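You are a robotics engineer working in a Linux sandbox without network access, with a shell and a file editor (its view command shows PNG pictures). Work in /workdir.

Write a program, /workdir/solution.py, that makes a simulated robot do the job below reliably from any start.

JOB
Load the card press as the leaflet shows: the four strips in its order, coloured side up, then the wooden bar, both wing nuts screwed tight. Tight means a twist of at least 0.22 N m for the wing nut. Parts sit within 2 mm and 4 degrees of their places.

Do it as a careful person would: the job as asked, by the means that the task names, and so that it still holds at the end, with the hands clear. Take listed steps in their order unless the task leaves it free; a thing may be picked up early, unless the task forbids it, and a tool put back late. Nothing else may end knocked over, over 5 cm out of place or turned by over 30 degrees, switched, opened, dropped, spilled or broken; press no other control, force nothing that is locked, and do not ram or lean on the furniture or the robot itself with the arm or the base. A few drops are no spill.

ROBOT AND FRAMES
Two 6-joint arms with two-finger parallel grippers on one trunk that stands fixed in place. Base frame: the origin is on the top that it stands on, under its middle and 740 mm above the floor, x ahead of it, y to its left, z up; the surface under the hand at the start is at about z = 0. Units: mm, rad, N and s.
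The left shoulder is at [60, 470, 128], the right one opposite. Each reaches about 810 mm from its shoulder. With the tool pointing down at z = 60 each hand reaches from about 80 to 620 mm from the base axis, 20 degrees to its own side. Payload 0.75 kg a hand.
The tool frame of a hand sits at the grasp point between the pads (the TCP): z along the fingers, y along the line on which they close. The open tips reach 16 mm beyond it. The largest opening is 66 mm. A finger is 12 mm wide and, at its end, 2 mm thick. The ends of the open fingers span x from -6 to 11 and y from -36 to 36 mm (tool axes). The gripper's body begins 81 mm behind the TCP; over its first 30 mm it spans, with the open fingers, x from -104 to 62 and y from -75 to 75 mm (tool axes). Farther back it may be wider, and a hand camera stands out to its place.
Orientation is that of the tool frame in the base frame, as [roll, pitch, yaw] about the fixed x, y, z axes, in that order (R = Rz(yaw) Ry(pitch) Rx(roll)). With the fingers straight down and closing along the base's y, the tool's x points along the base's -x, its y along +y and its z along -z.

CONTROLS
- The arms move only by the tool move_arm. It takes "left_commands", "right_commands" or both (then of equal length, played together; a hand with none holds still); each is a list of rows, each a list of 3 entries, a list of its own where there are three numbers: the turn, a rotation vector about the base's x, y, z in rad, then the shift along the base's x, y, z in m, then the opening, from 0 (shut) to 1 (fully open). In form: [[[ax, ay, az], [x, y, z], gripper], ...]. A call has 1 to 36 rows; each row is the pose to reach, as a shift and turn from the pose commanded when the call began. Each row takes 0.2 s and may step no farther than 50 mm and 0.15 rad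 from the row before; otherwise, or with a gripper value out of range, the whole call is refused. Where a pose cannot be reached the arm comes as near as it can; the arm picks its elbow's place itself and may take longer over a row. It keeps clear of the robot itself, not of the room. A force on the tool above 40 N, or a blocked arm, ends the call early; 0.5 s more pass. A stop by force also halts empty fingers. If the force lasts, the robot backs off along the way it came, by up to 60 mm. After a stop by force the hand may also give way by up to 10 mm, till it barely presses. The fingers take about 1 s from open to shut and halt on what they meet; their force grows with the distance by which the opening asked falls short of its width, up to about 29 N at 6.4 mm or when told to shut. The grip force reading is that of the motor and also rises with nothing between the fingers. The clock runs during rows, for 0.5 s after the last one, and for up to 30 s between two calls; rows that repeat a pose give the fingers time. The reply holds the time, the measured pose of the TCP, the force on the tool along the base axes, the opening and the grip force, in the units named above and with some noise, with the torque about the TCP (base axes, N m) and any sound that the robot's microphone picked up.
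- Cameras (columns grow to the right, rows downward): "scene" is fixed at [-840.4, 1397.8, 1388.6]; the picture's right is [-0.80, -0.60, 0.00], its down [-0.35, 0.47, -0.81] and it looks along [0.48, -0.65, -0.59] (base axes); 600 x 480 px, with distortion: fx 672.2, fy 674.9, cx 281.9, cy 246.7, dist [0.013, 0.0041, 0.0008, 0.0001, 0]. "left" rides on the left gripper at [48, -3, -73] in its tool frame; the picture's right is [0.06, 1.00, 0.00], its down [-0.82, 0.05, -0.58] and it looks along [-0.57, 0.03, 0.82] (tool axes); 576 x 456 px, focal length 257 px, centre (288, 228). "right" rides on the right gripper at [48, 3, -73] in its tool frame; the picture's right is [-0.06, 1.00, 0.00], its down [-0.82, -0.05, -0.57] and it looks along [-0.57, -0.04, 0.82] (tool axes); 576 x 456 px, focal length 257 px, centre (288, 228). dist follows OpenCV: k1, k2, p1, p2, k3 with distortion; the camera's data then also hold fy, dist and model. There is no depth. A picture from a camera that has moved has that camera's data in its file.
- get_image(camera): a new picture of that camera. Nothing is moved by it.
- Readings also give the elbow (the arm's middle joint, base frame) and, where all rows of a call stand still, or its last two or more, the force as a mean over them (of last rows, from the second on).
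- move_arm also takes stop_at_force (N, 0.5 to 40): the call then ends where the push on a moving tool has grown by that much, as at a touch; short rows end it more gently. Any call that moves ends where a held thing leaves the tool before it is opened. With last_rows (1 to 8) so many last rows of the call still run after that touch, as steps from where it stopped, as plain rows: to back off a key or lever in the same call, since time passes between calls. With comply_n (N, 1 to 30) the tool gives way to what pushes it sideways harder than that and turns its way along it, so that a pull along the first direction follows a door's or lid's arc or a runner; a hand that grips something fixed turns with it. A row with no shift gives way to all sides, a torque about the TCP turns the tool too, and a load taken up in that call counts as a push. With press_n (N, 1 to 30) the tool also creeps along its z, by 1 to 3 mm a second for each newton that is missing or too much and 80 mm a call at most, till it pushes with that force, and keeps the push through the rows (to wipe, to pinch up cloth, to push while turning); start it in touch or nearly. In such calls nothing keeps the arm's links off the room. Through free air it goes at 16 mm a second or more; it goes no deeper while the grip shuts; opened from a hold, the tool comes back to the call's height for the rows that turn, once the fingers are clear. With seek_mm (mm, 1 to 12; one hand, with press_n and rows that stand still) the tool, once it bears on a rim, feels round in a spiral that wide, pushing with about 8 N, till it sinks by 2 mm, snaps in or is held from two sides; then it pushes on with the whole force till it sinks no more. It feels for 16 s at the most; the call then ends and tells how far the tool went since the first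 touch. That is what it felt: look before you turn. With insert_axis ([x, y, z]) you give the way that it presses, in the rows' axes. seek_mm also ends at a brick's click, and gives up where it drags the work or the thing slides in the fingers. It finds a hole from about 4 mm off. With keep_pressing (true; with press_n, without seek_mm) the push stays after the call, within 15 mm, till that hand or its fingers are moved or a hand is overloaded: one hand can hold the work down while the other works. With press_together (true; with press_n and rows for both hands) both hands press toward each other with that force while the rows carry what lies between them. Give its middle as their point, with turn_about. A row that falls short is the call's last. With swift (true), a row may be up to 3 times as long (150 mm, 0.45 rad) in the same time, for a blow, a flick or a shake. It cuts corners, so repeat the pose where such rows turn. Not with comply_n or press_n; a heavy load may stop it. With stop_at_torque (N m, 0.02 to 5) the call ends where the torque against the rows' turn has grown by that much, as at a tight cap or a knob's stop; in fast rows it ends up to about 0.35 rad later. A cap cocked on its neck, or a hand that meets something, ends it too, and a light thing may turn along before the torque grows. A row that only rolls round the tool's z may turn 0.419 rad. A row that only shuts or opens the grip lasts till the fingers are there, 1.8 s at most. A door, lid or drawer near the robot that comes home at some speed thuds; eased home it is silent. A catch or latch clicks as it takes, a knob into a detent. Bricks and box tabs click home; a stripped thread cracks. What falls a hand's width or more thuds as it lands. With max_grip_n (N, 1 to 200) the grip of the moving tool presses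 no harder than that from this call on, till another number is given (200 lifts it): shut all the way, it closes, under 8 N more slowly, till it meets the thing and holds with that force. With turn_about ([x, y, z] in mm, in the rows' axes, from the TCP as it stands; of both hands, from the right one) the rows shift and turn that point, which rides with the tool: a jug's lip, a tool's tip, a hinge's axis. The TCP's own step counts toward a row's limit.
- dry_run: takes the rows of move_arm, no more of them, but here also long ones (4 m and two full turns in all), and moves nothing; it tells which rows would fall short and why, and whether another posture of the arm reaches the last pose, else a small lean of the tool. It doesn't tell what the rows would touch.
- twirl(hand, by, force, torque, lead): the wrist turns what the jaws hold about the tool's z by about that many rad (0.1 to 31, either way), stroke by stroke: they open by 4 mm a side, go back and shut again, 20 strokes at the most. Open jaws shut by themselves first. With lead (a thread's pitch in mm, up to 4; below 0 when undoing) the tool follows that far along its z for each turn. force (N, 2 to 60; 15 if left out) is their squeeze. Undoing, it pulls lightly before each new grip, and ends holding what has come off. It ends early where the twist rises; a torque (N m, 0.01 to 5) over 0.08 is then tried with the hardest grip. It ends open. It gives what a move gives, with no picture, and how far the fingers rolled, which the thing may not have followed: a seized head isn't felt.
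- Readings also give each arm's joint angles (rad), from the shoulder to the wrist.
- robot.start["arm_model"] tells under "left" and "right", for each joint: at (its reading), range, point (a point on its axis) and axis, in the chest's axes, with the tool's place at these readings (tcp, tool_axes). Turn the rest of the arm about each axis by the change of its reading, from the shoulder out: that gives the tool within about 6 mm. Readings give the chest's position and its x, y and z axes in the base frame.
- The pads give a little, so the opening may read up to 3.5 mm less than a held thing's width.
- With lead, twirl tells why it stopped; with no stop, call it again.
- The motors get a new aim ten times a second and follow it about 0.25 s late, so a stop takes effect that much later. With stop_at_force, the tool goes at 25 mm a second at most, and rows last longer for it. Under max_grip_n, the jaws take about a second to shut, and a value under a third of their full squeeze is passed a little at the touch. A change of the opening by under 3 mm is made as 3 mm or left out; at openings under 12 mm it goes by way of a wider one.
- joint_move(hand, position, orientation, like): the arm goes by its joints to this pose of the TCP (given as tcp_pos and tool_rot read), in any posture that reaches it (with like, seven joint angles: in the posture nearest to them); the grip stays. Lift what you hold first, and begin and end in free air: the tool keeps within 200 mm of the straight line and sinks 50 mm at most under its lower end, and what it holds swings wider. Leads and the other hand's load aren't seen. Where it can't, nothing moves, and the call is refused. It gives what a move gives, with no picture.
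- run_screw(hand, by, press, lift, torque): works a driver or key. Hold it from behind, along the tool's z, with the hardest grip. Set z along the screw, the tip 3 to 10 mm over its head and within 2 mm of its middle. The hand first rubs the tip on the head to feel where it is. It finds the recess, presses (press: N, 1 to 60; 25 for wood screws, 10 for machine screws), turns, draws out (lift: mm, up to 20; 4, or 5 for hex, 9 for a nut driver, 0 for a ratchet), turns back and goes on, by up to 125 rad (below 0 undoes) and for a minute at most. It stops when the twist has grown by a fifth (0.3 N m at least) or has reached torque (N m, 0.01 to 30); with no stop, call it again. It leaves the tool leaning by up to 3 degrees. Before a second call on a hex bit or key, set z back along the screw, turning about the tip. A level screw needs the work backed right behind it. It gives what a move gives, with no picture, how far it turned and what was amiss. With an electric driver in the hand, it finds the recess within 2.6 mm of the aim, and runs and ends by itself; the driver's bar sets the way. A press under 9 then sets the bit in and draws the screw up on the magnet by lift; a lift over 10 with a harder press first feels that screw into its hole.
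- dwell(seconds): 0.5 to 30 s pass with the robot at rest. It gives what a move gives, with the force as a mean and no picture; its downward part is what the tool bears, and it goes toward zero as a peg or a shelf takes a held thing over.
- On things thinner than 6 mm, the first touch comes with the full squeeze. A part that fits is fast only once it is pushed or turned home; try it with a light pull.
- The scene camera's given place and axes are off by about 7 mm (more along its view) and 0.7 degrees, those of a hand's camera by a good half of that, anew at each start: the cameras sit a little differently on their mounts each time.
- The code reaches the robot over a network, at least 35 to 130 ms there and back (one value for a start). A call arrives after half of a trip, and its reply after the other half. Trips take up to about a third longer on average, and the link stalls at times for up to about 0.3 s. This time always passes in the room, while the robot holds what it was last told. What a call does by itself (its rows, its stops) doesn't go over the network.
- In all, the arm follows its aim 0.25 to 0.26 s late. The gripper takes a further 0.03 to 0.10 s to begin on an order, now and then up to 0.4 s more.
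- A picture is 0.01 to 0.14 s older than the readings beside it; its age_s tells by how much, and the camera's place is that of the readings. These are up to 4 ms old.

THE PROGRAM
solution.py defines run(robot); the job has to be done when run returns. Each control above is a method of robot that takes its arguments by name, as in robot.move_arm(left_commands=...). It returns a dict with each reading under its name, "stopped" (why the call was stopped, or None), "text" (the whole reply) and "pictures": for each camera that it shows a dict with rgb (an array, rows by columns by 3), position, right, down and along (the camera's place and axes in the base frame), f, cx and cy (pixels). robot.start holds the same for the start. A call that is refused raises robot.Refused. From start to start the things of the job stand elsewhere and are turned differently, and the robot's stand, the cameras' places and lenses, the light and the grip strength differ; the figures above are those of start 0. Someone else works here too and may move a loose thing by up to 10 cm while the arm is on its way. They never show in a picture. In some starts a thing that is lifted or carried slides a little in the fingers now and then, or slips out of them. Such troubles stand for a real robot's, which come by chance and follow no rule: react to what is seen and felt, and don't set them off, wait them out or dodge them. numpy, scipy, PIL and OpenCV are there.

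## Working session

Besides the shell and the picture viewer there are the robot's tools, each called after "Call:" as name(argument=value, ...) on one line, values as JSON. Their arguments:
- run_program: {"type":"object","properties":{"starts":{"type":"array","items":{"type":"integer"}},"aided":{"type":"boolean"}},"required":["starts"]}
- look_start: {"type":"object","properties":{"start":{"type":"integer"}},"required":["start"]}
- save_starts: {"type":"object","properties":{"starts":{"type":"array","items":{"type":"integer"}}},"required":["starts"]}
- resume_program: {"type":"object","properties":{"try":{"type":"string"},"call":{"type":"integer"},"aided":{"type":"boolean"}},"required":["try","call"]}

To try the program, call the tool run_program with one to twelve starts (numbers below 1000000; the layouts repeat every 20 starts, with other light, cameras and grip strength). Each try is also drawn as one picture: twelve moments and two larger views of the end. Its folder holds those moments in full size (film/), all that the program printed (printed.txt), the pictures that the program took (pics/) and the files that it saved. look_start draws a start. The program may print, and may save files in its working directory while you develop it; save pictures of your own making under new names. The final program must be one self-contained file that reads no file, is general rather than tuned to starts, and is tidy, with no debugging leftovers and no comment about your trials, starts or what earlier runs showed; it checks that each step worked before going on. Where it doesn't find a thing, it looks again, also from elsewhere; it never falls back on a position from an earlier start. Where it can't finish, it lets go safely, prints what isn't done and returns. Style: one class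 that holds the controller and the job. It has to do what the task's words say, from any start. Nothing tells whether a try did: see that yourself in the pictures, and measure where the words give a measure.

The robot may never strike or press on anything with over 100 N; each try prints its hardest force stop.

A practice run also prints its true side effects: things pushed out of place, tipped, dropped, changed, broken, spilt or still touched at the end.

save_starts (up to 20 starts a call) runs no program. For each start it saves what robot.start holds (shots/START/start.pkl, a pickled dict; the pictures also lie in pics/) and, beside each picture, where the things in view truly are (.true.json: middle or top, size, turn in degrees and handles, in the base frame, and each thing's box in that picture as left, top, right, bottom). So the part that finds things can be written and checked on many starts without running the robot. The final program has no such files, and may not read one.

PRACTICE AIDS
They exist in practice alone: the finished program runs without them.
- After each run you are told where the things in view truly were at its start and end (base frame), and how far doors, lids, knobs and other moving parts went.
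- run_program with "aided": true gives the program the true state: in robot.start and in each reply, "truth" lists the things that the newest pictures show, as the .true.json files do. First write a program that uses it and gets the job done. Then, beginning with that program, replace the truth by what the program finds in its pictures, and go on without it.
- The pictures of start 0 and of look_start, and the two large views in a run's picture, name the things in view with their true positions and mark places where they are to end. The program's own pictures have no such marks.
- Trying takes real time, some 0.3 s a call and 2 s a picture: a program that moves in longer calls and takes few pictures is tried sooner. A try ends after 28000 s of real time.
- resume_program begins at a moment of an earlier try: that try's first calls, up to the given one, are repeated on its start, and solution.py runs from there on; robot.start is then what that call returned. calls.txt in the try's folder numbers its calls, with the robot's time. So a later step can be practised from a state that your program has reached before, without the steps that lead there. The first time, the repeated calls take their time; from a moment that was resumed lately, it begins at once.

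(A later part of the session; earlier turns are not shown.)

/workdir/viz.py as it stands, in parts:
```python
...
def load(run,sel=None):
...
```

Call:
run_program(starts=[20,21,22,23,24,25,26,27,28,29], aided=true)

```text
start 20: the program ran to its end; ended at 1368 s after 585 calls; force stops 0; side effects: none; picture: runs/028_start20/film.png
truly, at the start (base frame, mm): card strip middle [324.0, -245.0, 20.0], turned -90.0 degrees; card strip middle [414.0, 235.0, 20.0], turned -90.0 degrees; card strip middle [324.0, 235.0, 20.0], turned -90.0 degrees; card strip middle [414.0, -245.0, 20.0], turned -90.0 degrees; press bar middle [152.0, 257.0, 16.0], turned -162.0 degrees; wing nut middle [235.0, 77.0, 16.0], turned 24.0 degrees; wing nut middle [247.0, -362.0, 11.0], turned -75.0 degrees; card press middle [339.0, -5.0, 43.0], turned -90.0 degrees; press board middle [319.0, -5.0, 9.0], turned -90.0 degrees; leaflet middle [590.0, 20.0, 133.0], turned -91.0 degrees
truly, at the end (base frame, mm): card strip middle [339.0, -5.0, 37.0], turned -90.0 degrees; card strip middle [339.0, -5.0, 40.0], turned -90.0 degrees; card strip middle [339.0, -3.0, 43.0], turned -90.0 degrees; card strip middle [340.0, -4.0, 46.0], turned -90.0 degrees; press bar middle [340.0, -4.0, 57.0], turned 90.0 degrees; wing nut middle [339.0, -84.0, 76.0], turned -7.0 degrees; wing nut middle [339.0, 76.0, 76.0], turned -116.0 degrees
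Trying again: the left hand was stopped: stopped in row 7 (left hand): the held thing left the tool; the commanded pose is now the measured one
Done: red, white, blue, black, the bar and both wing nuts.

start 21: the program ran to its end; ended at 2869 s after 1076 calls; force stops 1, the hardest at 40 N; side effects: none; picture: runs/028_start21/film.png
truly, at the start (base frame, mm): card strip middle [374.0, -195.0, 20.0], turned -90.0 degrees; card strip middle [464.0, 285.0, 20.0], turned -90.0 degrees; card strip middle [374.0, 285.0, 20.0], turned -90.0 degrees; card strip middle [464.0, -195.0, 20.0], turned -90.0 degrees; press bar middle [232.0, 221.0, 17.0], turned 148.0 degrees; wing nut middle [225.0, -212.0, 14.0], turned 146.0 degrees; wing nut middle [225.0, -287.0, 12.0], turned 25.0 degrees; card press middle [389.0, 45.0, 43.0], turned -90.0 degrees; press board middle [369.0, 45.0, 9.0], turned -90.0 degrees; leaflet middle [636.0, 89.0, 133.0], turned -90.0 degrees
truly, at the end (base frame, mm): card strip middle [386.0, 164.0, 38.0], turned -90.0 degrees; card strip middle [386.0, 165.0, 40.0], turned -90.0 degrees; card strip middle [386.0, 165.0, 43.0], turned -90.0 degrees; card strip middle [386.0, 165.0, 46.0], turned -90.0 degrees; press bar middle [386.0, 165.0, 57.0], turned 90.0 degrees; wing nut middle [386.0, 84.0, 76.0], turned -82.0 degrees; wing nut middle [442.0, 88.0, 16.0], turned -80.0 degrees; card press middle [386.0, 164.0, 43.0], turned -90.0 degrees; press board middle [366.0, 165.0, 9.0], turned -90.0 degrees
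Trying again: the left hand was stopped: stopped in row 5 (left hand): the held thing left the tool; the commanded pose is now the measured one
Trying again: the wing nut would not go onto its stud
Trying again: the wing nut would not go onto its stud
Trying again: the wing nut would not go onto its stud
Trying again: the wing nut would not go onto its stud
Trying again: the wing nut would not go onto its stud
Trying again: the wing nut would not go onto its stud
Trying again: the left hand was stopped: stopped in row 9 (left hand): the force on the tool passed its limit at 40 N (the readings are from after the stop); the commanded pose is now the measured one
Gave up, as the left hand was stopped: stopped in row 4 (left hand): the arm was blocked (hand on something outside); the commanded pose is now the measured one. Not done: the left wing nut.

start 22: the program ran to its end; ended at 1717 s after 754 calls; force stops 1, the hardest at 46 N; side effects: none; picture: runs/028_start22/film.png
truly, at the start (base frame, mm): card strip middle [324.0, -145.0, 20.0], turned -90.0 degrees; card strip middle [414.0, 335.0, 20.0], turned -90.0 degrees; card strip middle [324.0, 335.0, 20.0], turned -90.0 degrees; card strip middle [414.0, -145.0, 20.0], turned -90.0 degrees; press bar middle [151.0, 272.0, 16.0], turned -173.0 degrees; wing nut middle [226.0, -167.0, 16.0], turned -165.0 degrees; wing nut middle [257.0, -244.0, 16.0], turned 19.0 degrees; card press middle [339.0, 95.0, 43.0], turned -90.0 degrees; press board middle [319.0, 95.0, 9.0], turned -90.0 degrees; leaflet middle [584.0, 76.0, 133.0], turned -89.0 degrees
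truly, at the end (base frame, mm): card strip middle [339.0, 95.0, 37.0], turned -90.0 degrees; card strip middle [339.0, 95.0, 40.0], turned -90.0 degrees; card strip middle [339.0, 96.0, 43.0], turned -90.0 degrees; card strip middle [340.0, 96.0, 46.0], turned -90.0 degrees; press bar middle [339.0, 97.0, 57.0], turned 90.0 degrees; wing nut middle [339.0, 176.0, 76.0], turned 79.0 degrees; wing nut middle [339.0, 16.0, 76.0], turned 176.0 degrees; card press middle [339.0, 96.0, 43.0], turned -90.0 degrees; press board middle [319.0, 95.0, 9.0], turned -90.0 degrees
Trying again: the white strip lies askew in the fingers
Trying again: the left hand was stopped: stopped in row 5 (left hand): the held thing left the tool; the commanded pose is now the measured one
Trying again: the left hand was stopped: stopped in row 9 (left hand): the force on the tool passed its limit at 46 N (the readings are from after the stop); the commanded pose is now the measured one
Trying again: the right hand was stopped: stopped in row 5 (right hand): the held thing left the tool; the commanded pose is now the measured one
Trying again: the left hand was stopped: stopped in row 6 (left hand): the held thing left the tool; the commanded pose is now the measured one
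Done: red, white, blue, black, the bar and both wing nuts.

start 23: the program ran to its end; ended at 2296 s after 1025 calls; force stops 4, the hardest at 47 N; side effects: none; picture: runs/028_start23/film.png
truly, at the start (base frame, mm): card strip middle [324.0, -245.0, 20.0], turned -90.0 degrees; card strip middle [414.0, 235.0, 20.0], turned -90.0 degrees; card strip middle [324.0, 235.0, 20.0], turned -90.0 degrees; card strip middle [414.0, -245.0, 20.0], turned -90.0 degrees; press bar middle [171.0, 221.0, 17.0], turned 161.0 degrees; wing nut middle [186.0, -167.0, 16.0], turned 160.0 degrees; wing nut middle [159.0, -281.0, 9.0], turned -151.0 degrees; card press middle [339.0, -5.0, 43.0], turned -90.0 degrees; press board middle [319.0, -5.0, 9.0], turned -90.0 degrees; leaflet middle [589.0, -5.0, 133.0], turned -90.0 degrees
truly, at the end (base frame, mm): card strip middle [340.0, -4.0, 37.0], turned -90.0 degrees; card strip middle [340.0, -4.0, 40.0], turned -90.0 degrees; card strip middle [340.0, -4.0, 43.0], turned -90.0 degrees; card strip middle [340.0, -3.0, 46.0], turned -90.0 degrees; press bar middle [340.0, -3.0, 57.0], turned 90.0 degrees; wing nut middle [339.0, -83.0, 76.0], turned 169.0 degrees; wing nut middle [340.0, 77.0, 76.0], turned 34.0 degrees
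Trying again: the white strip is not where it was seen
Trying again: the white strip is not where it was seen
Trying again: the white strip is not where it was seen
Trying again: the white strip is not where it was seen
Trying again: the right hand was stopped: stopped in row 5 (right hand): the held thing left the tool; the commanded pose is now the measured one
Trying again: the black strip lies askew in the fingers
Trying again: the black strip is not where it was seen
Trying again: the right hand was stopped: stopped in row 4 (right hand): the force on the tool passed its limit at 43 N (the readings are from after the stop); the commanded pose is now the measured one
Trying again: the right hand was stopped: stopped in row 2 (right hand): the force on the tool passed its limit at 47 N (the readings are from after the stop); the commanded pose is now the measured one
Trying again: the right hand was stopped: stopped in row 3 (right hand): the force on the tool passed its limit at 47 N (the readings are from after the stop); the commanded pose is now the measured one
Trying again: the wing nut is not in the fingers
Trying again: the wing nut is not in the fingers
Trying again: the wing nut could not be set down
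Trying again: the wing nut could not be set down
Trying again: the right hand was stopped: stopped in row 5 (right hand): the force on the tool passed its limit at 45 N (the readings are from after the stop); the commanded pose is now the measured one
Done: red, white, blue, black, the bar and both wing nuts.

start 24: the program ran to its end; ended at 1254 s after 546 calls; force stops 0; side effects: none; picture: runs/028_start24/film.png
truly, at the start (base frame, mm): card strip middle [374.0, -195.0, 20.0], turned -90.0 degrees; card strip middle [464.0, 285.0, 20.0], turned -90.0 degrees; card strip middle [374.0, 285.0, 20.0], turned -90.0 degrees; card strip middle [464.0, -195.0, 20.0], turned -90.0 degrees; press bar middle [268.0, 252.0, 17.0], turned 69.0 degrees; wing nut middle [280.0, -40.0, 16.0], turned 160.0 degrees; wing nut middle [131.0, -275.0, 8.0], turned 98.0 degrees; card press middle [389.0, 45.0, 43.0], turned -90.0 degrees; press board middle [369.0, 45.0, 9.0], turned -90.0 degrees; leaflet middle [641.0, 157.0, 133.0], turned -91.0 degrees
truly, at the end (base frame, mm): card strip middle [389.0, 46.0, 37.0], turned -90.0 degrees; card strip middle [388.0, 45.0, 40.0], turned -90.0 degrees; card strip middle [388.0, 46.0, 43.0], turned -90.0 degrees; card strip middle [389.0, 46.0, 46.0], turned -90.0 degrees; press bar middle [389.0, 46.0, 57.0], turned 90.0 degrees; wing nut middle [389.0, -34.0, 76.0], turned -25.0 degrees; wing nut middle [389.0, 126.0, 76.0], turned -112.0 degrees
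Trying again: the wing nut is not where it was seen
Trying again: the left hand was stopped: stopped in row 1 (left hand): the held thing left the tool; the commanded pose is now the measured one
Done: red, white, blue, black, the bar and both wing nuts.

start 25: the program ran to its end; ended at 1387 s after 574 calls; force stops 0; side effects: none; picture: runs/028_start25/film.png
truly, at the start (base frame, mm): card strip middle [324.0, -245.0, 20.0], turned -90.0 degrees; card strip middle [414.0, 235.0, 20.0], turned -90.0 degrees; card strip middle [324.0, 235.0, 20.0], turned -90.0 degrees; card strip middle [414.0, -245.0, 20.0], turned -90.0 degrees; press bar middle [197.0, 255.0, 17.0], turned -80.0 degrees; wing nut middle [211.0, -8.0, 16.0], turned -87.0 degrees; wing nut middle [80.0, -279.0, 8.0], turned 130.0 degrees; card press middle [339.0, -5.0, 43.0], turned -90.0 degrees; press board middle [319.0, -5.0, 9.0], turned -90.0 degrees; leaflet middle [595.0, 5.0, 133.0], turned -90.0 degrees
truly, at the end (base frame, mm): card strip middle [340.0, -5.0, 37.0], turned -90.0 degrees; card strip middle [340.0, -5.0, 40.0], turned -90.0 degrees; card strip middle [340.0, -5.0, 43.0], turned -90.0 degrees; card strip middle [340.0, -4.0, 46.0], turned -90.0 degrees; press bar middle [339.0, -5.0, 57.0], turned -90.0 degrees; wing nut middle [339.0, -85.0, 76.0], turned -11.0 degrees; wing nut middle [340.0, 75.0, 76.0], turned -120.0 degrees
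Trying again: the right hand was stopped: stopped in row 11 (right hand): the held thing left the tool; the commanded pose is now the measured one
Done: red, white, blue, black, the bar and both wing nuts.

start 26: the program ran to its end; ended at 2669 s after 1008 calls; force stops 1, the hardest at 55 N; side effects: none; picture: runs/028_start26/film.png
truly, at the start (base frame, mm): card strip middle [224.0, -245.0, 20.0], turned -90.0 degrees; card strip middle [314.0, 235.0, 20.0], turned -90.0 degrees; card strip middle [224.0, 235.0, 20.0], turned -90.0 degrees; card strip middle [314.0, -245.0, 20.0], turned -90.0 degrees; press bar middle [73.0, 239.0, 17.0], turned -49.0 degrees; wing nut middle [122.0, -249.0, 16.0], turned -16.0 degrees; wing nut middle [163.0, -318.0, 16.0], turned -61.0 degrees; leaflet middle [499.0, 16.0, 133.0], turned -90.0 degrees; card press middle [239.0, -5.0, 43.0], turned -90.0 degrees; press board middle [219.0, -5.0, 9.0], turned -90.0 degrees
truly, at the end (base frame, mm): card strip middle [260.0, 24.0, 37.0], turned -88.0 degrees; card strip middle [259.0, 23.0, 40.0], turned -88.0 degrees; card strip middle [260.0, 23.0, 43.0], turned -88.0 degrees; card strip middle [260.0, 25.0, 46.0], turned -88.0 degrees; press bar middle [260.0, 23.0, 57.0], turned -88.0 degrees; wing nut middle [136.0, 53.0, 18.0], turned 48.0 degrees; wing nut middle [262.0, -56.0, 76.0], turned -28.0 degrees
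Trying again: the right hand was stopped: stopped in row 13 (right hand): the force on the tool passed its limit at 55 N (the readings are from after the stop); the commanded pose is now the measured one
Trying again: the wing nut would not go onto its stud
Trying again: the wing nut would not go onto its stud
Trying again: the wing nut would not go onto its stud
Trying again: the wing nut would not go onto its stud
Trying again: the wing nut would not go onto its stud
Trying again: the wing nut would not go onto its stud
Gave up, as the wing nut would not go onto its stud. Not done: the left wing nut.

start 27: the program ran to its end; ended at 1167 s after 488 calls; force stops 0; side effects: none; picture: runs/028_start27/film.png
truly, at the start (base frame, mm): card strip middle [324.0, -245.0, 20.0], turned -90.0 degrees; card strip middle [414.0, 235.0, 20.0], turned -90.0 degrees; card strip middle [324.0, 235.0, 20.0], turned -90.0 degrees; card strip middle [414.0, -245.0, 20.0], turned -90.0 degrees; press bar middle [200.0, 235.0, 17.0], turned -56.0 degrees; wing nut middle [211.0, -173.0, 16.0], turned 36.0 degrees; wing nut middle [99.0, -285.0, 8.0], turned 35.0 degrees; card press middle [339.0, -5.0, 43.0], turned -90.0 degrees; press board middle [319.0, -5.0, 9.0], turned -90.0 degrees; leaflet middle [595.0, -29.0, 133.0], turned -89.0 degrees
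truly, at the end (base frame, mm): card strip middle [339.0, -4.0, 37.0], turned -90.0 degrees; card strip middle [339.0, -4.0, 40.0], turned -90.0 degrees; card strip middle [339.0, -4.0, 43.0], turned -90.0 degrees; card strip middle [339.0, -4.0, 46.0], turned -90.0 degrees; press bar middle [339.0, -4.0, 57.0], turned -90.0 degrees; wing nut middle [339.0, -84.0, 76.0], turned -14.0 degrees; wing nut middle [339.0, 76.0, 76.0], turned -119.0 degrees
Done: red, white, blue, black, the bar and both wing nuts.

start 28: the program ran to its end; ended at 1570 s after 670 calls; force stops 0; side effects: none; picture: runs/028_start28/film.png
truly, at the start (base frame, mm): card strip middle [224.0, -245.0, 20.0], turned -90.0 degrees; card strip middle [314.0, 235.0, 20.0], turned -90.0 degrees; card strip middle [224.0, 235.0, 20.0], turned -90.0 degrees; card strip middle [314.0, -245.0, 20.0], turned -90.0 degrees; press bar middle [57.0, 215.0, 16.0], turned -152.0 degrees; wing nut middle [72.0, -219.0, 16.0], turned -13.0 degrees; wing nut middle [61.0, -307.0, 10.0], turned -45.0 degrees; leaflet middle [493.0, 14.0, 133.0], turned -88.0 degrees; card press middle [239.0, -5.0, 43.0], turned -90.0 degrees; press board middle [219.0, -5.0, 9.0], turned -90.0 degrees
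truly, at the end (base frame, mm): card strip middle [239.0, -5.0, 37.0], turned -90.0 degrees; card strip middle [238.0, -4.0, 40.0], turned -90.0 degrees; card strip middle [239.0, -5.0, 43.0], turned -90.0 degrees; card strip middle [239.0, -4.0, 46.0], turned -90.0 degrees; press bar middle [239.0, -5.0, 57.0], turned -90.0 degrees; wing nut middle [239.0, -85.0, 76.0], turned -52.0 degrees; wing nut middle [239.0, 75.0, 76.0], turned 53.0 degrees
Trying again: the white strip is not where it was seen
Trying again: the bar is not where it was seen
Trying again: no loose wing nut was found
Done: red, white, blue, black, the bar and both wing nuts.

start 29: the program ran to its end; ended at 708 s after 298 calls; force stops 0; side effects: none; picture: runs/028_start29/film.png
truly, at the start (base frame, mm): card strip middle [324.0, -245.0, 20.0], turned -90.0 degrees; card strip middle [414.0, 235.0, 20.0], turned -90.0 degrees; card strip middle [324.0, 235.0, 20.0], turned -90.0 degrees; card strip middle [414.0, -245.0, 20.0], turned -90.0 degrees; press bar middle [151.0, 253.0, 16.0], turned 179.0 degrees; wing nut middle [216.0, -255.0, 16.0], turned -173.0 degrees; wing nut middle [203.0, -345.0, 16.0], turned -151.0 degrees; card press middle [339.0, -5.0, 43.0], turned -90.0 degrees; press board middle [319.0, -5.0, 9.0], turned -90.0 degrees; leaflet middle [589.0, -5.0, 133.0], turned -90.0 degrees
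truly, at the end (base frame, mm): card strip middle [338.0, -5.0, 44.0], turned -90.0 degrees; card strip middle [340.0, -4.0, 47.0], turned -90.0 degrees; press bar middle [139.0, 228.0, 27.0], turned -167.0 degrees; wing nut middle [219.0, -255.0, 16.0], turned -173.0 degrees; wing nut middle [205.0, -344.0, 16.0], turned -151.0 degrees
Trying again: the bar lies askew in the fingers
Trying again: the left hand was stopped: stopped in row 1 (left hand): the held thing left the tool; the commanded pose is now the measured one
Trying again: the bar is not where it was seen
Trying again: the bar is not where it was seen
Trying again: the bar is not where it was seen
Trying again: the bar is not where it was seen
Trying again: the bar is not where it was seen
Gave up, as the bar is not where it was seen. Not done: the bar, the right wing nut, the left wing nut.
```

```bash
cd /workdir; cat > lg.sh <<'E'
#!/bin/sh
# lg.sh run from to
grep -v "  settle\|  roll 0.04\|  roll 4.[01]" runs/$1/dev.txt | awk -v a=${2:-0} -v b=${3:-99999} '{n=substr($1,2,length($1)-2)+0; if(n>=a&&n<=b)print}' | cut -c1-${4:-170}
E
chmod +x lg.sh; ./lg.sh 028_start21 330 560 | grep -v boss; echo; ./lg.sh 028_start26 330 560 | grep -v boss
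```

```text
[334]  feel 1.4 miss [-0.3 -0.1 -2.7] [ 0.3 -0.2  0.1] F [-2.  -2.3 -0.3] open 14.8 23.9 
[335]   roll 4.80 wound 2.39 T [-0.03  0.08  0.08] F [-0.6 -1.3  1. ] at [ -0.1 -80.3  89.8] 14.8
[338] started [  0.43 -80.49  72.9 ] F [2.1 4.  1.1]
[338] mark screw t= 750.4
[343]  on_stud 0.57 [ -0.8 -80.4  73.6] [ -0.6 -80.4  83.6] yaw 2 tilt 1 roll -4 span 88 truth [  0. -80.  83.] yaw -92 tilt 0 z [72.0, 93.0]
[344]   roll 0.21 wound -0.60 T [ 0.   -0.05  0.01] F [0.2 0.2 0. ] at [  1.6 -80.6 119.4] 65.6
[349]   roll 2.63 wound 2.04 T [ 0.05 -0.05  0.05] F [ 0.7 -1.  -1.5] at [  1.  -81.5  88.5] 24.0
[399] TEXT ['stopped in row 10 (right hand): the torque grew by the amount asked; the commanded pose is now the measured one']
[414]  on_stud 0.55 [ -0.3 -80.3  66.4] [ -0.4 -80.2  76.4] yaw 121 tilt 1 roll -71 span 140 truth [  0. -80.  76.] yaw 140 tilt 0 z [66.0, 86.0]
[414] mark fasten left t= None
[421]  on_stud 0.08 [ 2.6 79.6 73.3] [ 1.6 79.9 83.3] yaw 163 tilt 6 roll 9 span 81 truth [  0. -80.  76.] yaw 140 tilt 0 z [66.0, 86.0]
[431]  fit_nut 0.58 [-163.7 -332.4   13. ] yaw -53 tilt 134 roll 15 span 26 truth [-164. -332.   12.] yaw 25 tilt 136 z [-5.0, 30.0]
[433] plan [-115.  105.    8.] 30.0 4.2s
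[437]  recheck 0.48 [-0.1 -0.6  0. ]
[445] pinch right miss [0.2 0.1 0.2] [ 0.  -0.2  0.2] F [ 0.8  0.6 11. ] open 8.8 15.7 
[453] set_down miss [-0.4  1.5 -0.9] [0.3 0.  0.1] F [0.3 1.9 2.4] open 8.8 13.1 
[465]  fit_nut 0.20 [-110.1  107.    17.5] yaw -17 tilt 141 roll -6 span 78 truth [-112.   91.   18.] yaw 73 tilt 0 z [8.0, 28.0]
[484] sightings ['0.75 [-62. 289.]', '0.75 [-113.   92.]', '0.68 [-73.  64.]', '0.67 [-47. 474.]', '0.67 [ 45. 468.]', '0.66 [-30. 368.]', '0.58 [-63. 100.]', '0.55 [ 12.
[491] no fix
[493] no fix
[493]  fit_nut 0.33 [-68.7 281.8  15.9] yaw -18 tilt 91 roll -5 span 72 truth [-112.   91.   18.] yaw 73 tilt 0 z [8.0, 28.0]
[502]  fit_nut 0.45 [-111.5   90.5   18. ] yaw 85 tilt 0 roll 77 span -107 truth [-112.   91.   18.] yaw 73 tilt 0 z [8.0, 28.0]
[507]  recheck 0.46 [-0.6 -1.9  1.2]
[512] pinch left miss [-0.7  1.   0.4] [ 0.  -0.1 -0.3] F [-0.8  1.2 -0.6] open 15.2 24.1 
[512] mark start_nut t= 1169.4
[519]  feel 1.4 miss [ 0.3 -0.  -5. ] [-0.2 -0.3  0. ] F [ 0.5 -0.6 -0.2] open 14.8 23.8 
[520]   roll 4.80 wound 2.38 T [0.   0.04 0.04] F [0.2 0.3 0.3] at [ 1.  80.2 88.7] 14.8
[528]  feel 1.8 miss [ 1.2 -0.9 -3.6] [-0.5 -0.3  0.1] F [ 0.9  0.6 -0.1] open 14.0 23.9 
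[529]   roll 4.80 wound 2.39 T [0.03 0.   0.04] F [ 1.7 -2.6  0.3] at [ 3.  78.1 90.2] 14.0
[536]  feel 2.5 miss [-0.3 -0.2 -4. ] [-0.3 -0.1 -0. ] F [-0.3 -0.3 -0.2] open 14.0 24.1 
[537]   roll 4.80 wound 2.39 T [0.   0.05 0.01] F [ 2.1 -2.5 -0.6] at [ 2.4 79.  87.7] 14.0
[544]  feel 1.8 miss [ 0.7  0.8 -5.4] [-0.3 -0.2  0.1] F [-1.   2.  -1.6] open 14.0 24.2 
[545]   roll 4.80 wound 2.38 T [ 0.03 -0.02  0.01] F [ 1.8 -2.6 -0.1] at [ 3.3 79.1 89.1] 14.0
[554]  feel 3.0 miss [ 0.3  0.1 -4.8] [-0.2 -0.1  0. ] F [ 2.1 -1.   0. ] open 14.0 23.7 
[555]   roll 4.80 wound 2.38 T [-0.01 -0.05  0.05] F [ 0.4 -1.  -0.1] at [ 2.2 80.3 89. ] 14.0
[556] TROUBLE the wing nut would not go onto its stud

[334]  on_stud 0.08 [ 0.4 78.9 76.7] [ 0.2 79.5 86.7] yaw 107 tilt 4 roll 87 span 105 truth [  0. -80.  76.] yaw 2 tilt 0 z [66.0, 86.0]
[344]  fit_nut 0.77 [-114.4 -244.2   16. ] yaw -106 tilt 90 roll -17 span -16 truth [-115. -244.   16.] yaw -16 tilt 90 z [2.0, 29.0]
[346] not allowed right hand would fall short: row 6, 7, 8, 9, 10, 11, 12, 13, 14, 15, 16, 17, 18, 19, 20 (row 6: the arm would meet the robot's body; short by 39.0 mm an
[347] not allowed right hand would fall short: row 6, 7, 8, 9, 10, 11, 12, 13, 14, 15, 16, 17, 18, 19, 20 (row 6: the arm would meet the robot's body; short by 7.0 mm and
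[348] not allowed right hand would fall short: row 12, 13, 14, 20 (row 12: the arm would meet the robot's body; short by 10.0 mm and 0.0 rad; another posture of the arm r
[349] not allowed right hand would fall short: row 6, 7, 8, 9, 10, 11, 12, 13, 14, 15, 16, 17, 18, 19, 20 (row 6: the arm would meet the robot's body; short by 9.0 mm and
[350] not allowed right hand would fall short: row 6, 7, 8, 9, 10, 11, 12, 13, 14, 15, 16, 17, 18, 19, 20 (row 6: the arm would meet the robot's body; short by 38.0 mm an
[351] not allowed right hand would fall short: row 9, 10, 11, 12, 13, 14, 15, 16, 17, 18, 20 (row 9: the arm would meet the robot's body; short by 9.0 mm and 0.0 rad; ano
[352] plan [-115.  245.    8.] 60.0 3.1s
[356]  recheck 0.67 [ 0.  -0.2  0.1]
[361] pinch right miss [-0.3 -0.5  0.4] [-0.  -0.  -0.1] F [0.6 0.6 0.2] open 8.6 20.2 
[363] TEXT ['stopped in row 13 (right hand): the force on the tool passed its limit at 55 N (the readings are from after the stop); the commanded pose is now the measured
[363] TROUBLE the right hand was stopped: stopped in row 13 (right hand): the force on the tool passed its limit at 55 N (the readings are from after the stop); the comma
[370] mark fasten left t= 831.6
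[375]  on_stud 0.20 [-0.3 78.7 68.2] [ 0.1 78.5 78.2] yaw -20 tilt 2 roll 33 span 102 truth [ 23. -51.  76.] yaw -29 tilt 0 z [66.0, 86.0]
[386]  fit_nut 0.78 [-120.6 -246.5   14.6] yaw -104 tilt 118 roll 1 span -14 truth [-121. -246.   14.] yaw -14 tilt 120 z [2.0, 26.0]
[388] plan [-115.   70.    8.] 90.0 4.5s
[392]  recheck 0.70 [ 0.3 -0.2  0.1]
[397] pinch right miss [ 0.3 -0.5  0.6] [-0.1 -0.1  0.1] F [0.8 0.4 0.5] open 8.9 22.5 
[403] set_down miss [-0.4  0.9 -0.6] [ 0.3 -0.1  0.2] F [-0.4  2.5 -0.5] open 8.9 22.4 
[414]  fit_nut 0.77 [-110.4   68.    16.5] yaw -10 tilt 87 roll -17 span 79 truth [-110.   68.   16.] yaw 79 tilt 90 z [2.0, 29.0]
[416] plan [-140.  105.    8.] 315.0 1.7s
[420]  recheck 0.79 [ 0.6 -0.2 -0. ]
[428] pinch left miss [0.1 0.1 0.7] [ 0.  0. -0.] F [-0.3  0.4 -0.4] open 8.6 19.7 
[433] set_down miss [-1.1  0.3  0.2] [ 0.2 -0.1 -0.1] F [ 0.3 -0.7  0.2] open 8.6 20.1 
[445]  fit_nut 0.69 [-140.2  107.2   18.1] yaw -34 tilt 0 roll -7 span -131 truth [-140.  107.   18.] yaw 49 tilt 0 z [8.0, 28.0]
[450]  recheck 0.76 [0.2 0.4 0.4]
[456] pinch left miss [ 0.3  0.5 -0.3] [ 0.3 -0.  -0.1] F [-0.1  1.2  0.1] open 14.9 32.0 
[456] mark start_nut t= 1011.3
[462]  feel 1.4 miss [ 0.4  0.4 -6.6] [-0.  -0.   0.1] F [ 0.5  1.6 -0.7] open 14.9 32.0 
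[463]   roll 4.80 wound 2.39 T [-0.02  0.04  0.03] F [-0.4 -0.8 -0.3] at [ 0.6 79.7 88.1] 14.9
[470]  feel 1.8 miss [-0.7  0.4 -4.9] [-0.  -0.1  0. ] F [-0.3  1.9 -0.7] open 14.9 32.0 
[471]   roll 4.80 wound 2.39 T [ 0.03 -0.01  0.03] F [ 0.2 -1.2 -0.4] at [ 0.6 80.2 89.4] 14.9
[480]  feel 2.5 miss [-0.4 -0.8 -4.5] [-0.3  0.   0. ] F [-0.2  0.4  0.2] open 14.9 31.8 
[481]   roll 4.80 wound 2.39 T [0.08 0.02 0.05] F [ 0.4 -2.  -1.5] at [ 1.  78.6 89.9] 14.9
[488]  feel 1.8 miss [ 0.9 -0.9 -5.6] [-0.4 -0.3  0.2] F [ 0.   1.1 -0.5] open 14.9 32.2 
[489]   roll 4.80 wound 2.39 T [-0.02  0.02  0.06] F [ 1.6 -2.2  0.6] at [ 1.2 78.9 88.4] 14.9
[497]  feel 3.0 miss [-0.1  0.6 -5.1] [-0.1 -0.1 -0.1] F [ 0.2 -0.1  0.1] open 14.9 32.0 
[498]   roll 4.80 wound 2.39 T [0.05 0.03 0.02] F [ 1.3 -2.6 -0.4] at [ 1.3 79.9 88.8] 14.9
[499] TROUBLE the wing nut would not go onto its stud
[506] mark fasten left t= 1192.6
[512]  on_stud 0.19 [ 0.2 80.  66.6] [-0.1 79.9 76.6] yaw -171 tilt 2 roll 3 span 102 truth [ 23. -51.  76.] yaw -28 tilt 0 z [66.0, 86.0]
[521]  fit_nut 0.70 [-141.   106.2   18.1] yaw 6 tilt 0 roll -47 span -131 truth [-141.  106.   18.] yaw 49 tilt 0 z [8.0, 28.0]
[526]  recheck 0.80 [0.4 0.4 0.3]
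[531] pinch left miss [ 0.2 -0.3  0.5] [-0.1 -0.1 -0.1] F [1.4 0.1 0. ] open 14.9 32.4 
[531] mark start_nut t= 1233.9
[537]  feel 1.4 miss [ 1.  -0.  -5.5] [-0.3 -0.1  0. ] F [-0.7  0.2  0.2] open 14.9 32.1 
[538]   roll 4.80 wound 2.38 T [0.01 0.   0.03] F [ 0.8 -0.9 -0.6] at [ 1.3 79.3 89.5] 14.9
[545]  feel 1.8 miss [ 0.8 -0.2 -5.8] [-0.3 -0.1  0.1] F [-0.7 -1.  -0.7] open 14.9 32.2 
[546]   roll 4.80 wound 2.39 T [0.04 0.   0.03] F [ 1.1 -1.6  0.7] at [ 0.7 78.8 89.9] 14.9
[553]  feel 2.5 miss [ 0.2 -0.3 -5.7] [-0.3 -0.  -0.1] F [-0.2 -0.3  0.1] open 14.9 31.6 
[554]   roll 4.80 wound 2.39 T [ 0.04 -0.03  0.02] F [ 1.  -1.8  0.4] at [ 0.8 77.8 89.9] 14.9
```

```bash
cd /workdir; cat > h3.py <<'E'
import pickle,sys,numpy as np
from job import *
np.set_printoptions(suppress=True,linewidth=200,precision=1)
# list changes of the true places over a try
for run in sys.argv[1:]:
    V=pickle.load(open('runs/%s/views.pkl'%run,'rb')); P=None; known=[]
    print('==',run)
    for v in V:
        for t in v.truth or []:
            if P is None and t['name']=='card press': P=np.array(t['centre'])*[1,1,0]
    for v in V:
        for t in v.truth or []:
            c=np.array(t['centre'])-P
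            if t['name']=='leaflet': continue
            if not any(k[0]==t['name'] and np.linalg.norm(k[1]-c)<5 for k in known):
                known.append((t['name'],c))
                held=np.linalg.norm(c[:2]-v.tool[:2,3])<60 and c[2]>60 or (abs(c[0])<4 and abs(c[1])<4 and c[2]>30)
                if v.n>50 and not held: print(v.n,v.kind[-1],t['name'],c,t['yaw'],t['tilt'])
E
python3 h3.py 028_start2{0,2,3,4,5,8,9}
```

```text
== 028_start20
185 <genexpr> press bar [-145.  166.   17.] 167.0 0
276 close_views wing nut [-142.   71.   18.] -8.0 0
309 close_views wing nut [-114.   35.   18.] -68.0 0
342 close_views wing nut [-115.   -1.   18.] -68.0 0
493 close_views wing nut [-110.  174.   18.] 117.0 0
== 028_start22
281 nut_on_stud wing nut [-117. -257.   14.] -174.0 120
326 close_views wing nut [-127. -124.   14.] -136.0 120
368 close_views wing nut [-115.  -74.   18.] 78.0 0
401 close_views wing nut [-139. -105.   18.] 108.0 0
566 close_views wing nut [-114. -140.   18.] -158.0 0
629 close_views wing nut [-140.  -69.   18.] -99.0 0
== 028_start23
201 <genexpr> card strip [  64. -241.   20.] -92.0 0
335 close_views wing nut [-124.  -84.   14.] -152.0 120
380 close_views wing nut [-117. -109.   18.] -166.0 0
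399 nut_on_stud wing nut [-119.  -83.   16.] -149.0 90
484 nut_on_stud wing nut [-110. -103.   18.] -130.0 0
520 nut_on_stud wing nut [-128.  -97.   16.] 57.0 92
520 nut_on_stud wing nut [-107.  -93.   20.] -128.0 29
590 close_views wing nut [-116.   35.   18.] 91.0 0
590 close_views wing nut [ -97. -105.   14.] -144.0 120
626 close_views wing nut [-113.  -36.   18.] 106.0 0
780 nut_on_stud wing nut [ -99. -113.   16.] -142.0 90
824 nut_on_stud wing nut [-87. -96.  16.] -122.0 90
920 close_views wing nut [-113.  139.   18.] -46.0 0
== 028_start24
259 close_views wing nut [-117. -105.   18.] -179.0 0
434 close_views wing nut [-114.  103.   18.] 142.0 0
== 028_start25
251 nut_on_stud wing nut [ -83. -114.   14.] 78.0 120
301 close_views wing nut [-117. -107.   18.] -170.0 0
474 close_views wing nut [-116.  172.   18.] 126.0 0
== 028_start28
276 close_views wing nut [-139. -105.   18.] 149.0 0
511 close_views wing nut [-126.  -70.   14.] -78.0 120
543 close_views wing nut [-122.   68.   16.] -96.0 90
575 close_views wing nut [-141.  140.   18.] -30.0 0
== 028_start29
180 held_slab press bar [-203.  247.   29.] -168.0 54
186 <genexpr> press bar [-200.  233.   27.] -167.0 89
```

```bash
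cd /workdir; for s in 20 22 24 25 29; do echo == $s; ./lg.sh 028_start$s | grep -B4 -A2 "TROUBLE" | grep -v TEXT | cut -c1-150; done
```

```text
== 20
[160] mark load_slab the bar t= None
[160] located wood [-187.2  262.9   14.4][ -2.4  -3.6 107.6]
[175]   left holes [-261.1  240.    81.9 -110.   291.2   93.7] slip [ 0.5 -0.  -0.7] [-0.4 -0.2 -0. ] F [ 0.5 -0.1 -2.9] 41.3
[176] TROUBLE the left hand was stopped: stopped in row 7 (left hand): the held thing left the tool; the commanded pose is now the measured one
[182] mark load_slab the bar t= 388.7
[187] located wood [-144.4  166.    18. ][-1.3  0.5 77.6]
== 22
[95]   left holes [ -0.8  82.3  96.4  -0.5 -77.7  96.3] slip [-0.1 -0.  -0. ] [ 0.1  0.  -0.1] F [-2.3  2.1 -1. ] 49.5
[99]  feel 1.4 miss [ 0.1 -1.8 -7.6] [-0.3 -0.2  0.2] F [0.3 0.3 0.2] open 49.5 9.1 
[100]   left holes [ -0.1  78.1  69.3   0.3 -81.9  69.7] slip [-0.   0.2  0. ] [ 0.1 -0.   0.1] F [0.3 0.3 0.2] 49.5
[102]   left holes [  1.2  86.3  46.9   0.9 -73.7  48.3] slip [ 0.1 -0.   0.1] [ 7.4  1.2 -4.5] F [ 0.4 -0.3  0.3] 49.5
[104] TROUBLE the white strip lies askew in the fingers
[106] mark load_slab the white strip t= 231.7
[110] located white [ 0.3  0.2 41.4][-0.3  0.7  0.2]
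--
[167] black stacked True
[167] mark load_slab the bar t= None
[167] located wood [-185.9  175.7   19. ][-3.6 -3.1 96.7]
[180] TROUBLE the left hand was stopped: stopped in row 5 (left hand): the held thing left the tool; the commanded pose is now the measured one
[186] mark load_slab the bar t= 425.6
--
[263] plan [-115. -140.    8.] 120.0 1.7s
[267]  recheck 0.76 [-0.1 -0.  -0. ]
[274] pinch right miss [-0.6 -0.6  0.1] [-0.3  0.1  0.3] F [-1.  -0.8 -0.1] open 8.7 19.6 
[275] TROUBLE the right hand was stopped: stopped in row 5 (right hand): the held thing left the tool; the commanded pose is now the measured one
[277] mark fasten right t= 626.7
[283]  on_stud 0.10 [  0.8 -78.8  75.7] [ -0.2 -79.5  85.7] yaw -142 tilt 7 roll -82 span 46 truth [-117. -257.   14.] yaw -174 tilt 120 z [2.0, 26.0]
--
[645] pinch left miss [-1.   1.2 -0.9] [ 0.4  0.2 -0.1] F [-0.5  0.1  0.7] open 14.7 32.9 
[645]   boss 14.7 at [-140.6  -68.5   24.7] F [-0.5  0.1  0.7]
[645] mark start_nut t= 1450.8
[646] TROUBLE the left hand was stopped: stopped in row 6 (left hand): the held thing left the tool; the commanded pose is now the measured one
[648] mark fasten left t= 1454.7
[654]  on_stud 0.12 [ 1.8 78.1 68.4] [ 1.2 78.4 78.3] yaw 154 tilt 3 roll -48 span 16 truth [  0. -80.  76.] yaw 176 tilt 0 z [66.0, 86.0]
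== 24
[240] pinch right miss [ 0.4  0.6 -0.4] [ 0.1 -0.2  0.2] F [ 1.2  1.5 -0.2] open 8.6 22.8 
[249] set_down miss [0.3 0.7 1. ] [ 0.6 -0.2 -0. ] F [-4.6 -5.6 11.1] open 8.6 22.8 
[261]  fit_nut 0.63 [-117.3 -104.8   18. ] yaw -80 tilt 0 roll -9 span -179 truth [-117. -105.   18.] yaw -179 tilt 0 z [8.0, 28.0]
[266]  recheck 0.77 [ 1.4 -0.1  2.2]
[266] TROUBLE the wing nut is not where it was seen
[268] mark fasten right t= 567.8
[273]  on_stud 0.12 [ -0.6 -79.7  75.9] [ -1.8 -80.2  85.8] yaw -160 tilt 8 roll -38 span 72 truth [-117. -105.   18.] yaw -179 tilt 0 z [8.0, 28.0]
--
[465]  on_stud 0.63 [-0.4 80.6 72.6] [-0.5 80.6 82.6] yaw -162 tilt 0 roll 74 span 2 truth [ 0. 80. 82.] yaw 2 tilt 0 z [72.0, 93.0]
[469]   roll 2.87 wound 2.04 T [ 0.05 -0.04  0.07] F [ 0.9 -2.1  1.2] at [-1.6 79.2 89.2] 24.1
[516] TROUBLE the left hand was stopped: stopped in row 1 (left hand): the held thing left the tool; the commanded pose is now the measured one
[518] mark fasten left t= 1212.1
[524]  on_stud 0.60 [ 0.3 80.4 65.6] [ 0.3 80.5 75.6] yaw 93 tilt 1 roll 82 span 85 truth [ 0. 81. 76.] yaw -94 tilt 0 z [66.0, 86.0]
== 25
[233] plan [-115.  -70.    8.] 0.0 1.5s
[237]  recheck 0.76 [ 0.  -0.4 -0.3]
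[243] pinch right miss [-0.1  0.4  0.4] [ 0.2 -0.  -0. ] F [-0.7  2.2  0.3] open 8.8 16.1 
[245] TROUBLE the right hand was stopped: stopped in row 11 (right hand): the held thing left the tool; the commanded pose is now the measured one
[247] mark fasten right t= 561.0
[253]  on_stud 0.11 [  2.1 -77.   68.3] [  1.9 -78.1  78.2] yaw -104 tilt 7 roll 10 span 176 truth [ -83. -114.   14.] yaw 78 tilt 120 z [2.0, 26.0]
== 29
[164]   right holes [  0.3 -79.2  49.4   0.3  80.8  49. ] slip [-0.1  0.3  0.1] [0.1 0.  0.5] F [0.5 1.9 0.6] 49.5
[167] black stacked True
[167] mark load_slab the bar t= None
[167] located wood [-187.5  258.4   15.4][-2.3 -3.5 89.6]
[180] TROUBLE the bar lies askew in the fingers
[183] mark load_slab the bar t= 382.4
[218] located wood [213.2 140.8  10. ][  5.6   0.2 162.2]
[222] TROUBLE the bar is not where it was seen
[224] mark load_slab the bar t= 506.9
[253] located wood [ 186.3 -127.4   17.1][ 0.1 -7.5  1.6]
[256] TROUBLE the bar is not where it was seen
[258] mark load_slab the bar t= 614.8
[262] located wood [ 201.6 -125.3   19.4][  0.8 -10.1   4.3]
[265] TROUBLE the bar is not where it was seen
[267] mark load_slab the bar t= 633.9
[273] located wood [ 166.2 -140.4   56.7][ 2.4 -9.1  2.6]
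[276] TROUBLE the bar is not where it was seen
[277] mark load_slab the bar t= 657.4
[283] located wood [ 166.5 -140.6   56.5][ 2.6 -9.1  2.8]
[286] TROUBLE the bar is not where it was seen
[287] mark load_slab the bar t= 680.9
[293] located wood [ 166.8 -140.3   56.6][ 2.4 -9.1  2.7]
[296] TROUBLE the bar is not where it was seen
[298] END 707.9
```

```bash
cd /workdir; ./lg.sh 028_start23 70 850 135 | grep -v "TEXT\|boss\|on_stud\|roll\|mark\|holes" | head -150
```

```text
[76] red stacked True
[76] located white [ 74.7 239.8  21.6][ 0.2 -3.1  0.1]
[81] TROUBLE the white strip is not where it was seen
[86] located white [ 74.6 240.   21.6][-0.  -3.1 -0. ]
[89] TROUBLE the white strip is not where it was seen
[94] located white [ 74.7 240.   21.4][-0. -3.  0.]
[97] TROUBLE the white strip is not where it was seen
[102] located white [ 74.9 239.7  21.7][ 0.1 -3.1  0. ]
[108] TROUBLE the white strip is not where it was seen
[113] located white [ 74.5 239.9  21.5][ 0.  -3.2  0. ]
[129]  feel 1.4 miss [-0.2  0.4 -5.7] [-0.4 -0.1 -0.1] F [-0.3  0.1  0.4] open 49.5 9.0 
[139] white stacked True
[139] located blue [-14.4 239.6  20.7][ 0.5  1.  -0.1]
[157]  feel 1.4 miss [ 0.3 -0.5 -5. ] [-0.6 -0.4  0.1] F [-0.5  0.3 -0.2] open 49.5 8.5 
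[164]  feel 1.8 miss [ 0.7 -1.  -6.6] [-0.5 -0.2  0. ] F [-0.1 -1.  -0.1] open 49.5 8.7 
[171]  feel 2.5 miss [ 0.7 -1.1 -5.6] [-0.7 -0.3 -0. ] F [ 0.5 -0.8  0.6] open 49.5 8.9 
[179] blue stacked True
[179] located black [  75.2 -239.9   18.6][-0.4  1.5 -0.1]
[191] TROUBLE the right hand was stopped: stopped in row 5 (right hand): the held thing left the tool; the commanded pose is now the me
[201] located black [  64.1 -241.5   18.6][  0.   -0.5 178.3]
[216]  feel 1.4 miss [-0.5  0.2 -5.8] [ 0.2 -0.1 -0.1] F [-0.9 -0.9 -0.2] open 49.5 8.5 
[219] TROUBLE the black strip lies askew in the fingers
[229] located black [-0.6 -0.  47.5][2.4 0.5 1.6]
[234] TROUBLE the black strip is not where it was seen
[241] located black [ 0.6  0.2 45.8][ 0.   0.8 -0.1]
[241] located wood [-167.9  226.7   20.4][-1.3  1.2 70.8]
[257]  feel 1.4 miss [ 0.  -0.6 -4.6] [-0.5 -0.4 -0. ] F [-0.9 -0.6 -0.3] open 41.4 22.1 
[264]  feel 1.8 miss [ 0.2 -0.3 -4.7] [-0.5 -0.4 -0.2] F [ 0.   1.5 -0.4] open 41.4 22.7 
[272] wood stacked True
[296] sightings ['1.13 [-152. -162.]', '0.78 [-176. -280.]', '0.37 [-292.  -29.]', '0.35 [-302.   66.]', '0.32 [  -5. -132.]', '0.26 [-
[307] plan [-115. -105.    8.] 105.0 1.7s
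[311]  recheck 0.59 [-0.1  0.2 -0. ]
[316] pinch right miss [ 0.3 -0.4  0.4] [-0.1 -0.   0. ] F [-1.1  0.8 -0.4] open 8.7 23.0 
[325] set_down miss [1.9 1.3 1.8] [ 0.8  0.1 -0.5] F [-6.7 -9.5 18.7] open 8.7 22.4 
[348] plan [-115. -105.    8.] 105.0 2.0s
[352]  recheck 0.78 [-0.3 -0.1 -0. ]
[361] pinch right miss [-0.5 -1.4 -0.6] [-0.3  0.1 -0.2] F [ 0.7 -1.4  1.1] open 9.9 14.7 
[370] set_down miss [0.5 0.8 2. ] [ 0.8  0.2 -0.4] F [ -8.4 -10.   21.3] open 8.7 16.6 
[387]  recheck 0.77 [1.3 0.1 1.2]
[393] TROUBLE the right hand was stopped: stopped in row 4 (right hand): the force on the tool passed its limit at 43 N (the readings a
[415]  recheck 0.77 [1.  0.3 0.7]
[420] TROUBLE the right hand was stopped: stopped in row 2 (right hand): the force on the tool passed its limit at 47 N (the readings a
[442]  recheck 0.73 [1.3 0.1 1. ]
[449] TROUBLE the right hand was stopped: stopped in row 3 (right hand): the force on the tool passed its limit at 47 N (the readings a
[471]  recheck 0.72 [ 1.  -0.   0.8]
[478] pinch right miss [ 6.3 -1.3  9. ] [ 0.7 -0.7 -0.5] F [-2.1 -0.4 19.5] open 3.6 33.0 
[478] TROUBLE the wing nut is not in the fingers
[500]  recheck 0.75 [0.1 0.9 0.4]
[509] pinch right miss [-2.7  5.8  8.8] [ 1.5 -0.3  0.3] F [-4.  -0.3 26.3] open 24.3 32.5 
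[509] TROUBLE the wing nut is not in the fingers
[549] sightings ['0.97 [-128.  -96.]', '0.34 [-301.   64.]', '0.31 [  -5. -131.]', '0.31 [-288. -355.]', '0.27 [-236.  361.]']
[560] plan [-115.   35.    8.] 345.0 2.0s
[564]  recheck 0.61 [-0.3 -0.3 -0.1]
[572] pinch right miss [-1.1  0.7 -0.2] [0.2 0.1 0.4] F [0.6 2.2 0.3] open 9.0 16.4 
[580] set_down miss [-1.  -0.4  1.2] [ 0.3 -0.8  0.3] F [-1.7 -2.2  4.6] open 8.7 15.5 
[593] not allowed right hand would fall short: row 6, 7, 8, 9, 10, 11, 12, 13, 14 (row 6: the arm would meet the other arm; short by 10
[594] not allowed right hand would fall short: row 6, 7, 8, 9, 10, 11, 12, 13, 14 (row 6: the arm would meet the other arm; short by 81
[596] plan [-115.  -35.    8.] 15.0 5.0s
[600]  recheck 0.67 [ 0.1 -0.6  0.5]
[608] pinch left miss [-0.4  0.6 -1.2] [0.2 0.1 0. ] F [ 0.  -0.7  0.4] open 15.0 19.2 
[616] set_down miss [ 1.2 -0.4 -0.4] [-0.3 -0.3  0. ] F [0.4 0.2 0.3] open 15.0 19.7 
[633]  recheck 0.51 [-0.7  0.5  0.1]
[642] pinch right miss [-1.1  0.4 -0.8] [ 0.   0.1 -0.1] F [ 0.2 -0.2  0.6] open 14.7 33.2 
[649]  feel 1.4 miss [-1.4 -0.1 -2.3] [ 0.4 -0.7 -0.4] F [ 0.8  1.6 -1.6] open 14.7 33.0 
[653] started [ -1.54 -83.99  77.47] F [ 1.5  2.6 -0.4]
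[743] sightings ['1.13 [ -98. -106.]', '0.41 [  -2. -132.]', '0.37 [-294.  -35.]', '0.33 [-300.   64.]', '0.26 [-244.  366.]']
[753] plan [-115.  140.    8.] 30.0 3.6s
[757]  recheck 0.64 [ 0.7 -0.   1. ]
[764] pinch right miss [ 0.2  0.1 -0.4] [ 0.1 -0.1 -0.4] F [0.2 0.  1.1] open 8.7 18.2 
[769] TROUBLE the wing nut could not be set down
[795] plan [-115.  140.    8.] 30.0 3.5s
[799]  recheck 0.72 [ 0.4  0.2 -0.2]
[808] pinch right miss [1.3 0.5 2.6] [ 0.3 -0.1 -0. ] F [ 0.2 -0.5  0.9] open 8.4 21.2 
[813] TROUBLE the wing nut could not be set down
```

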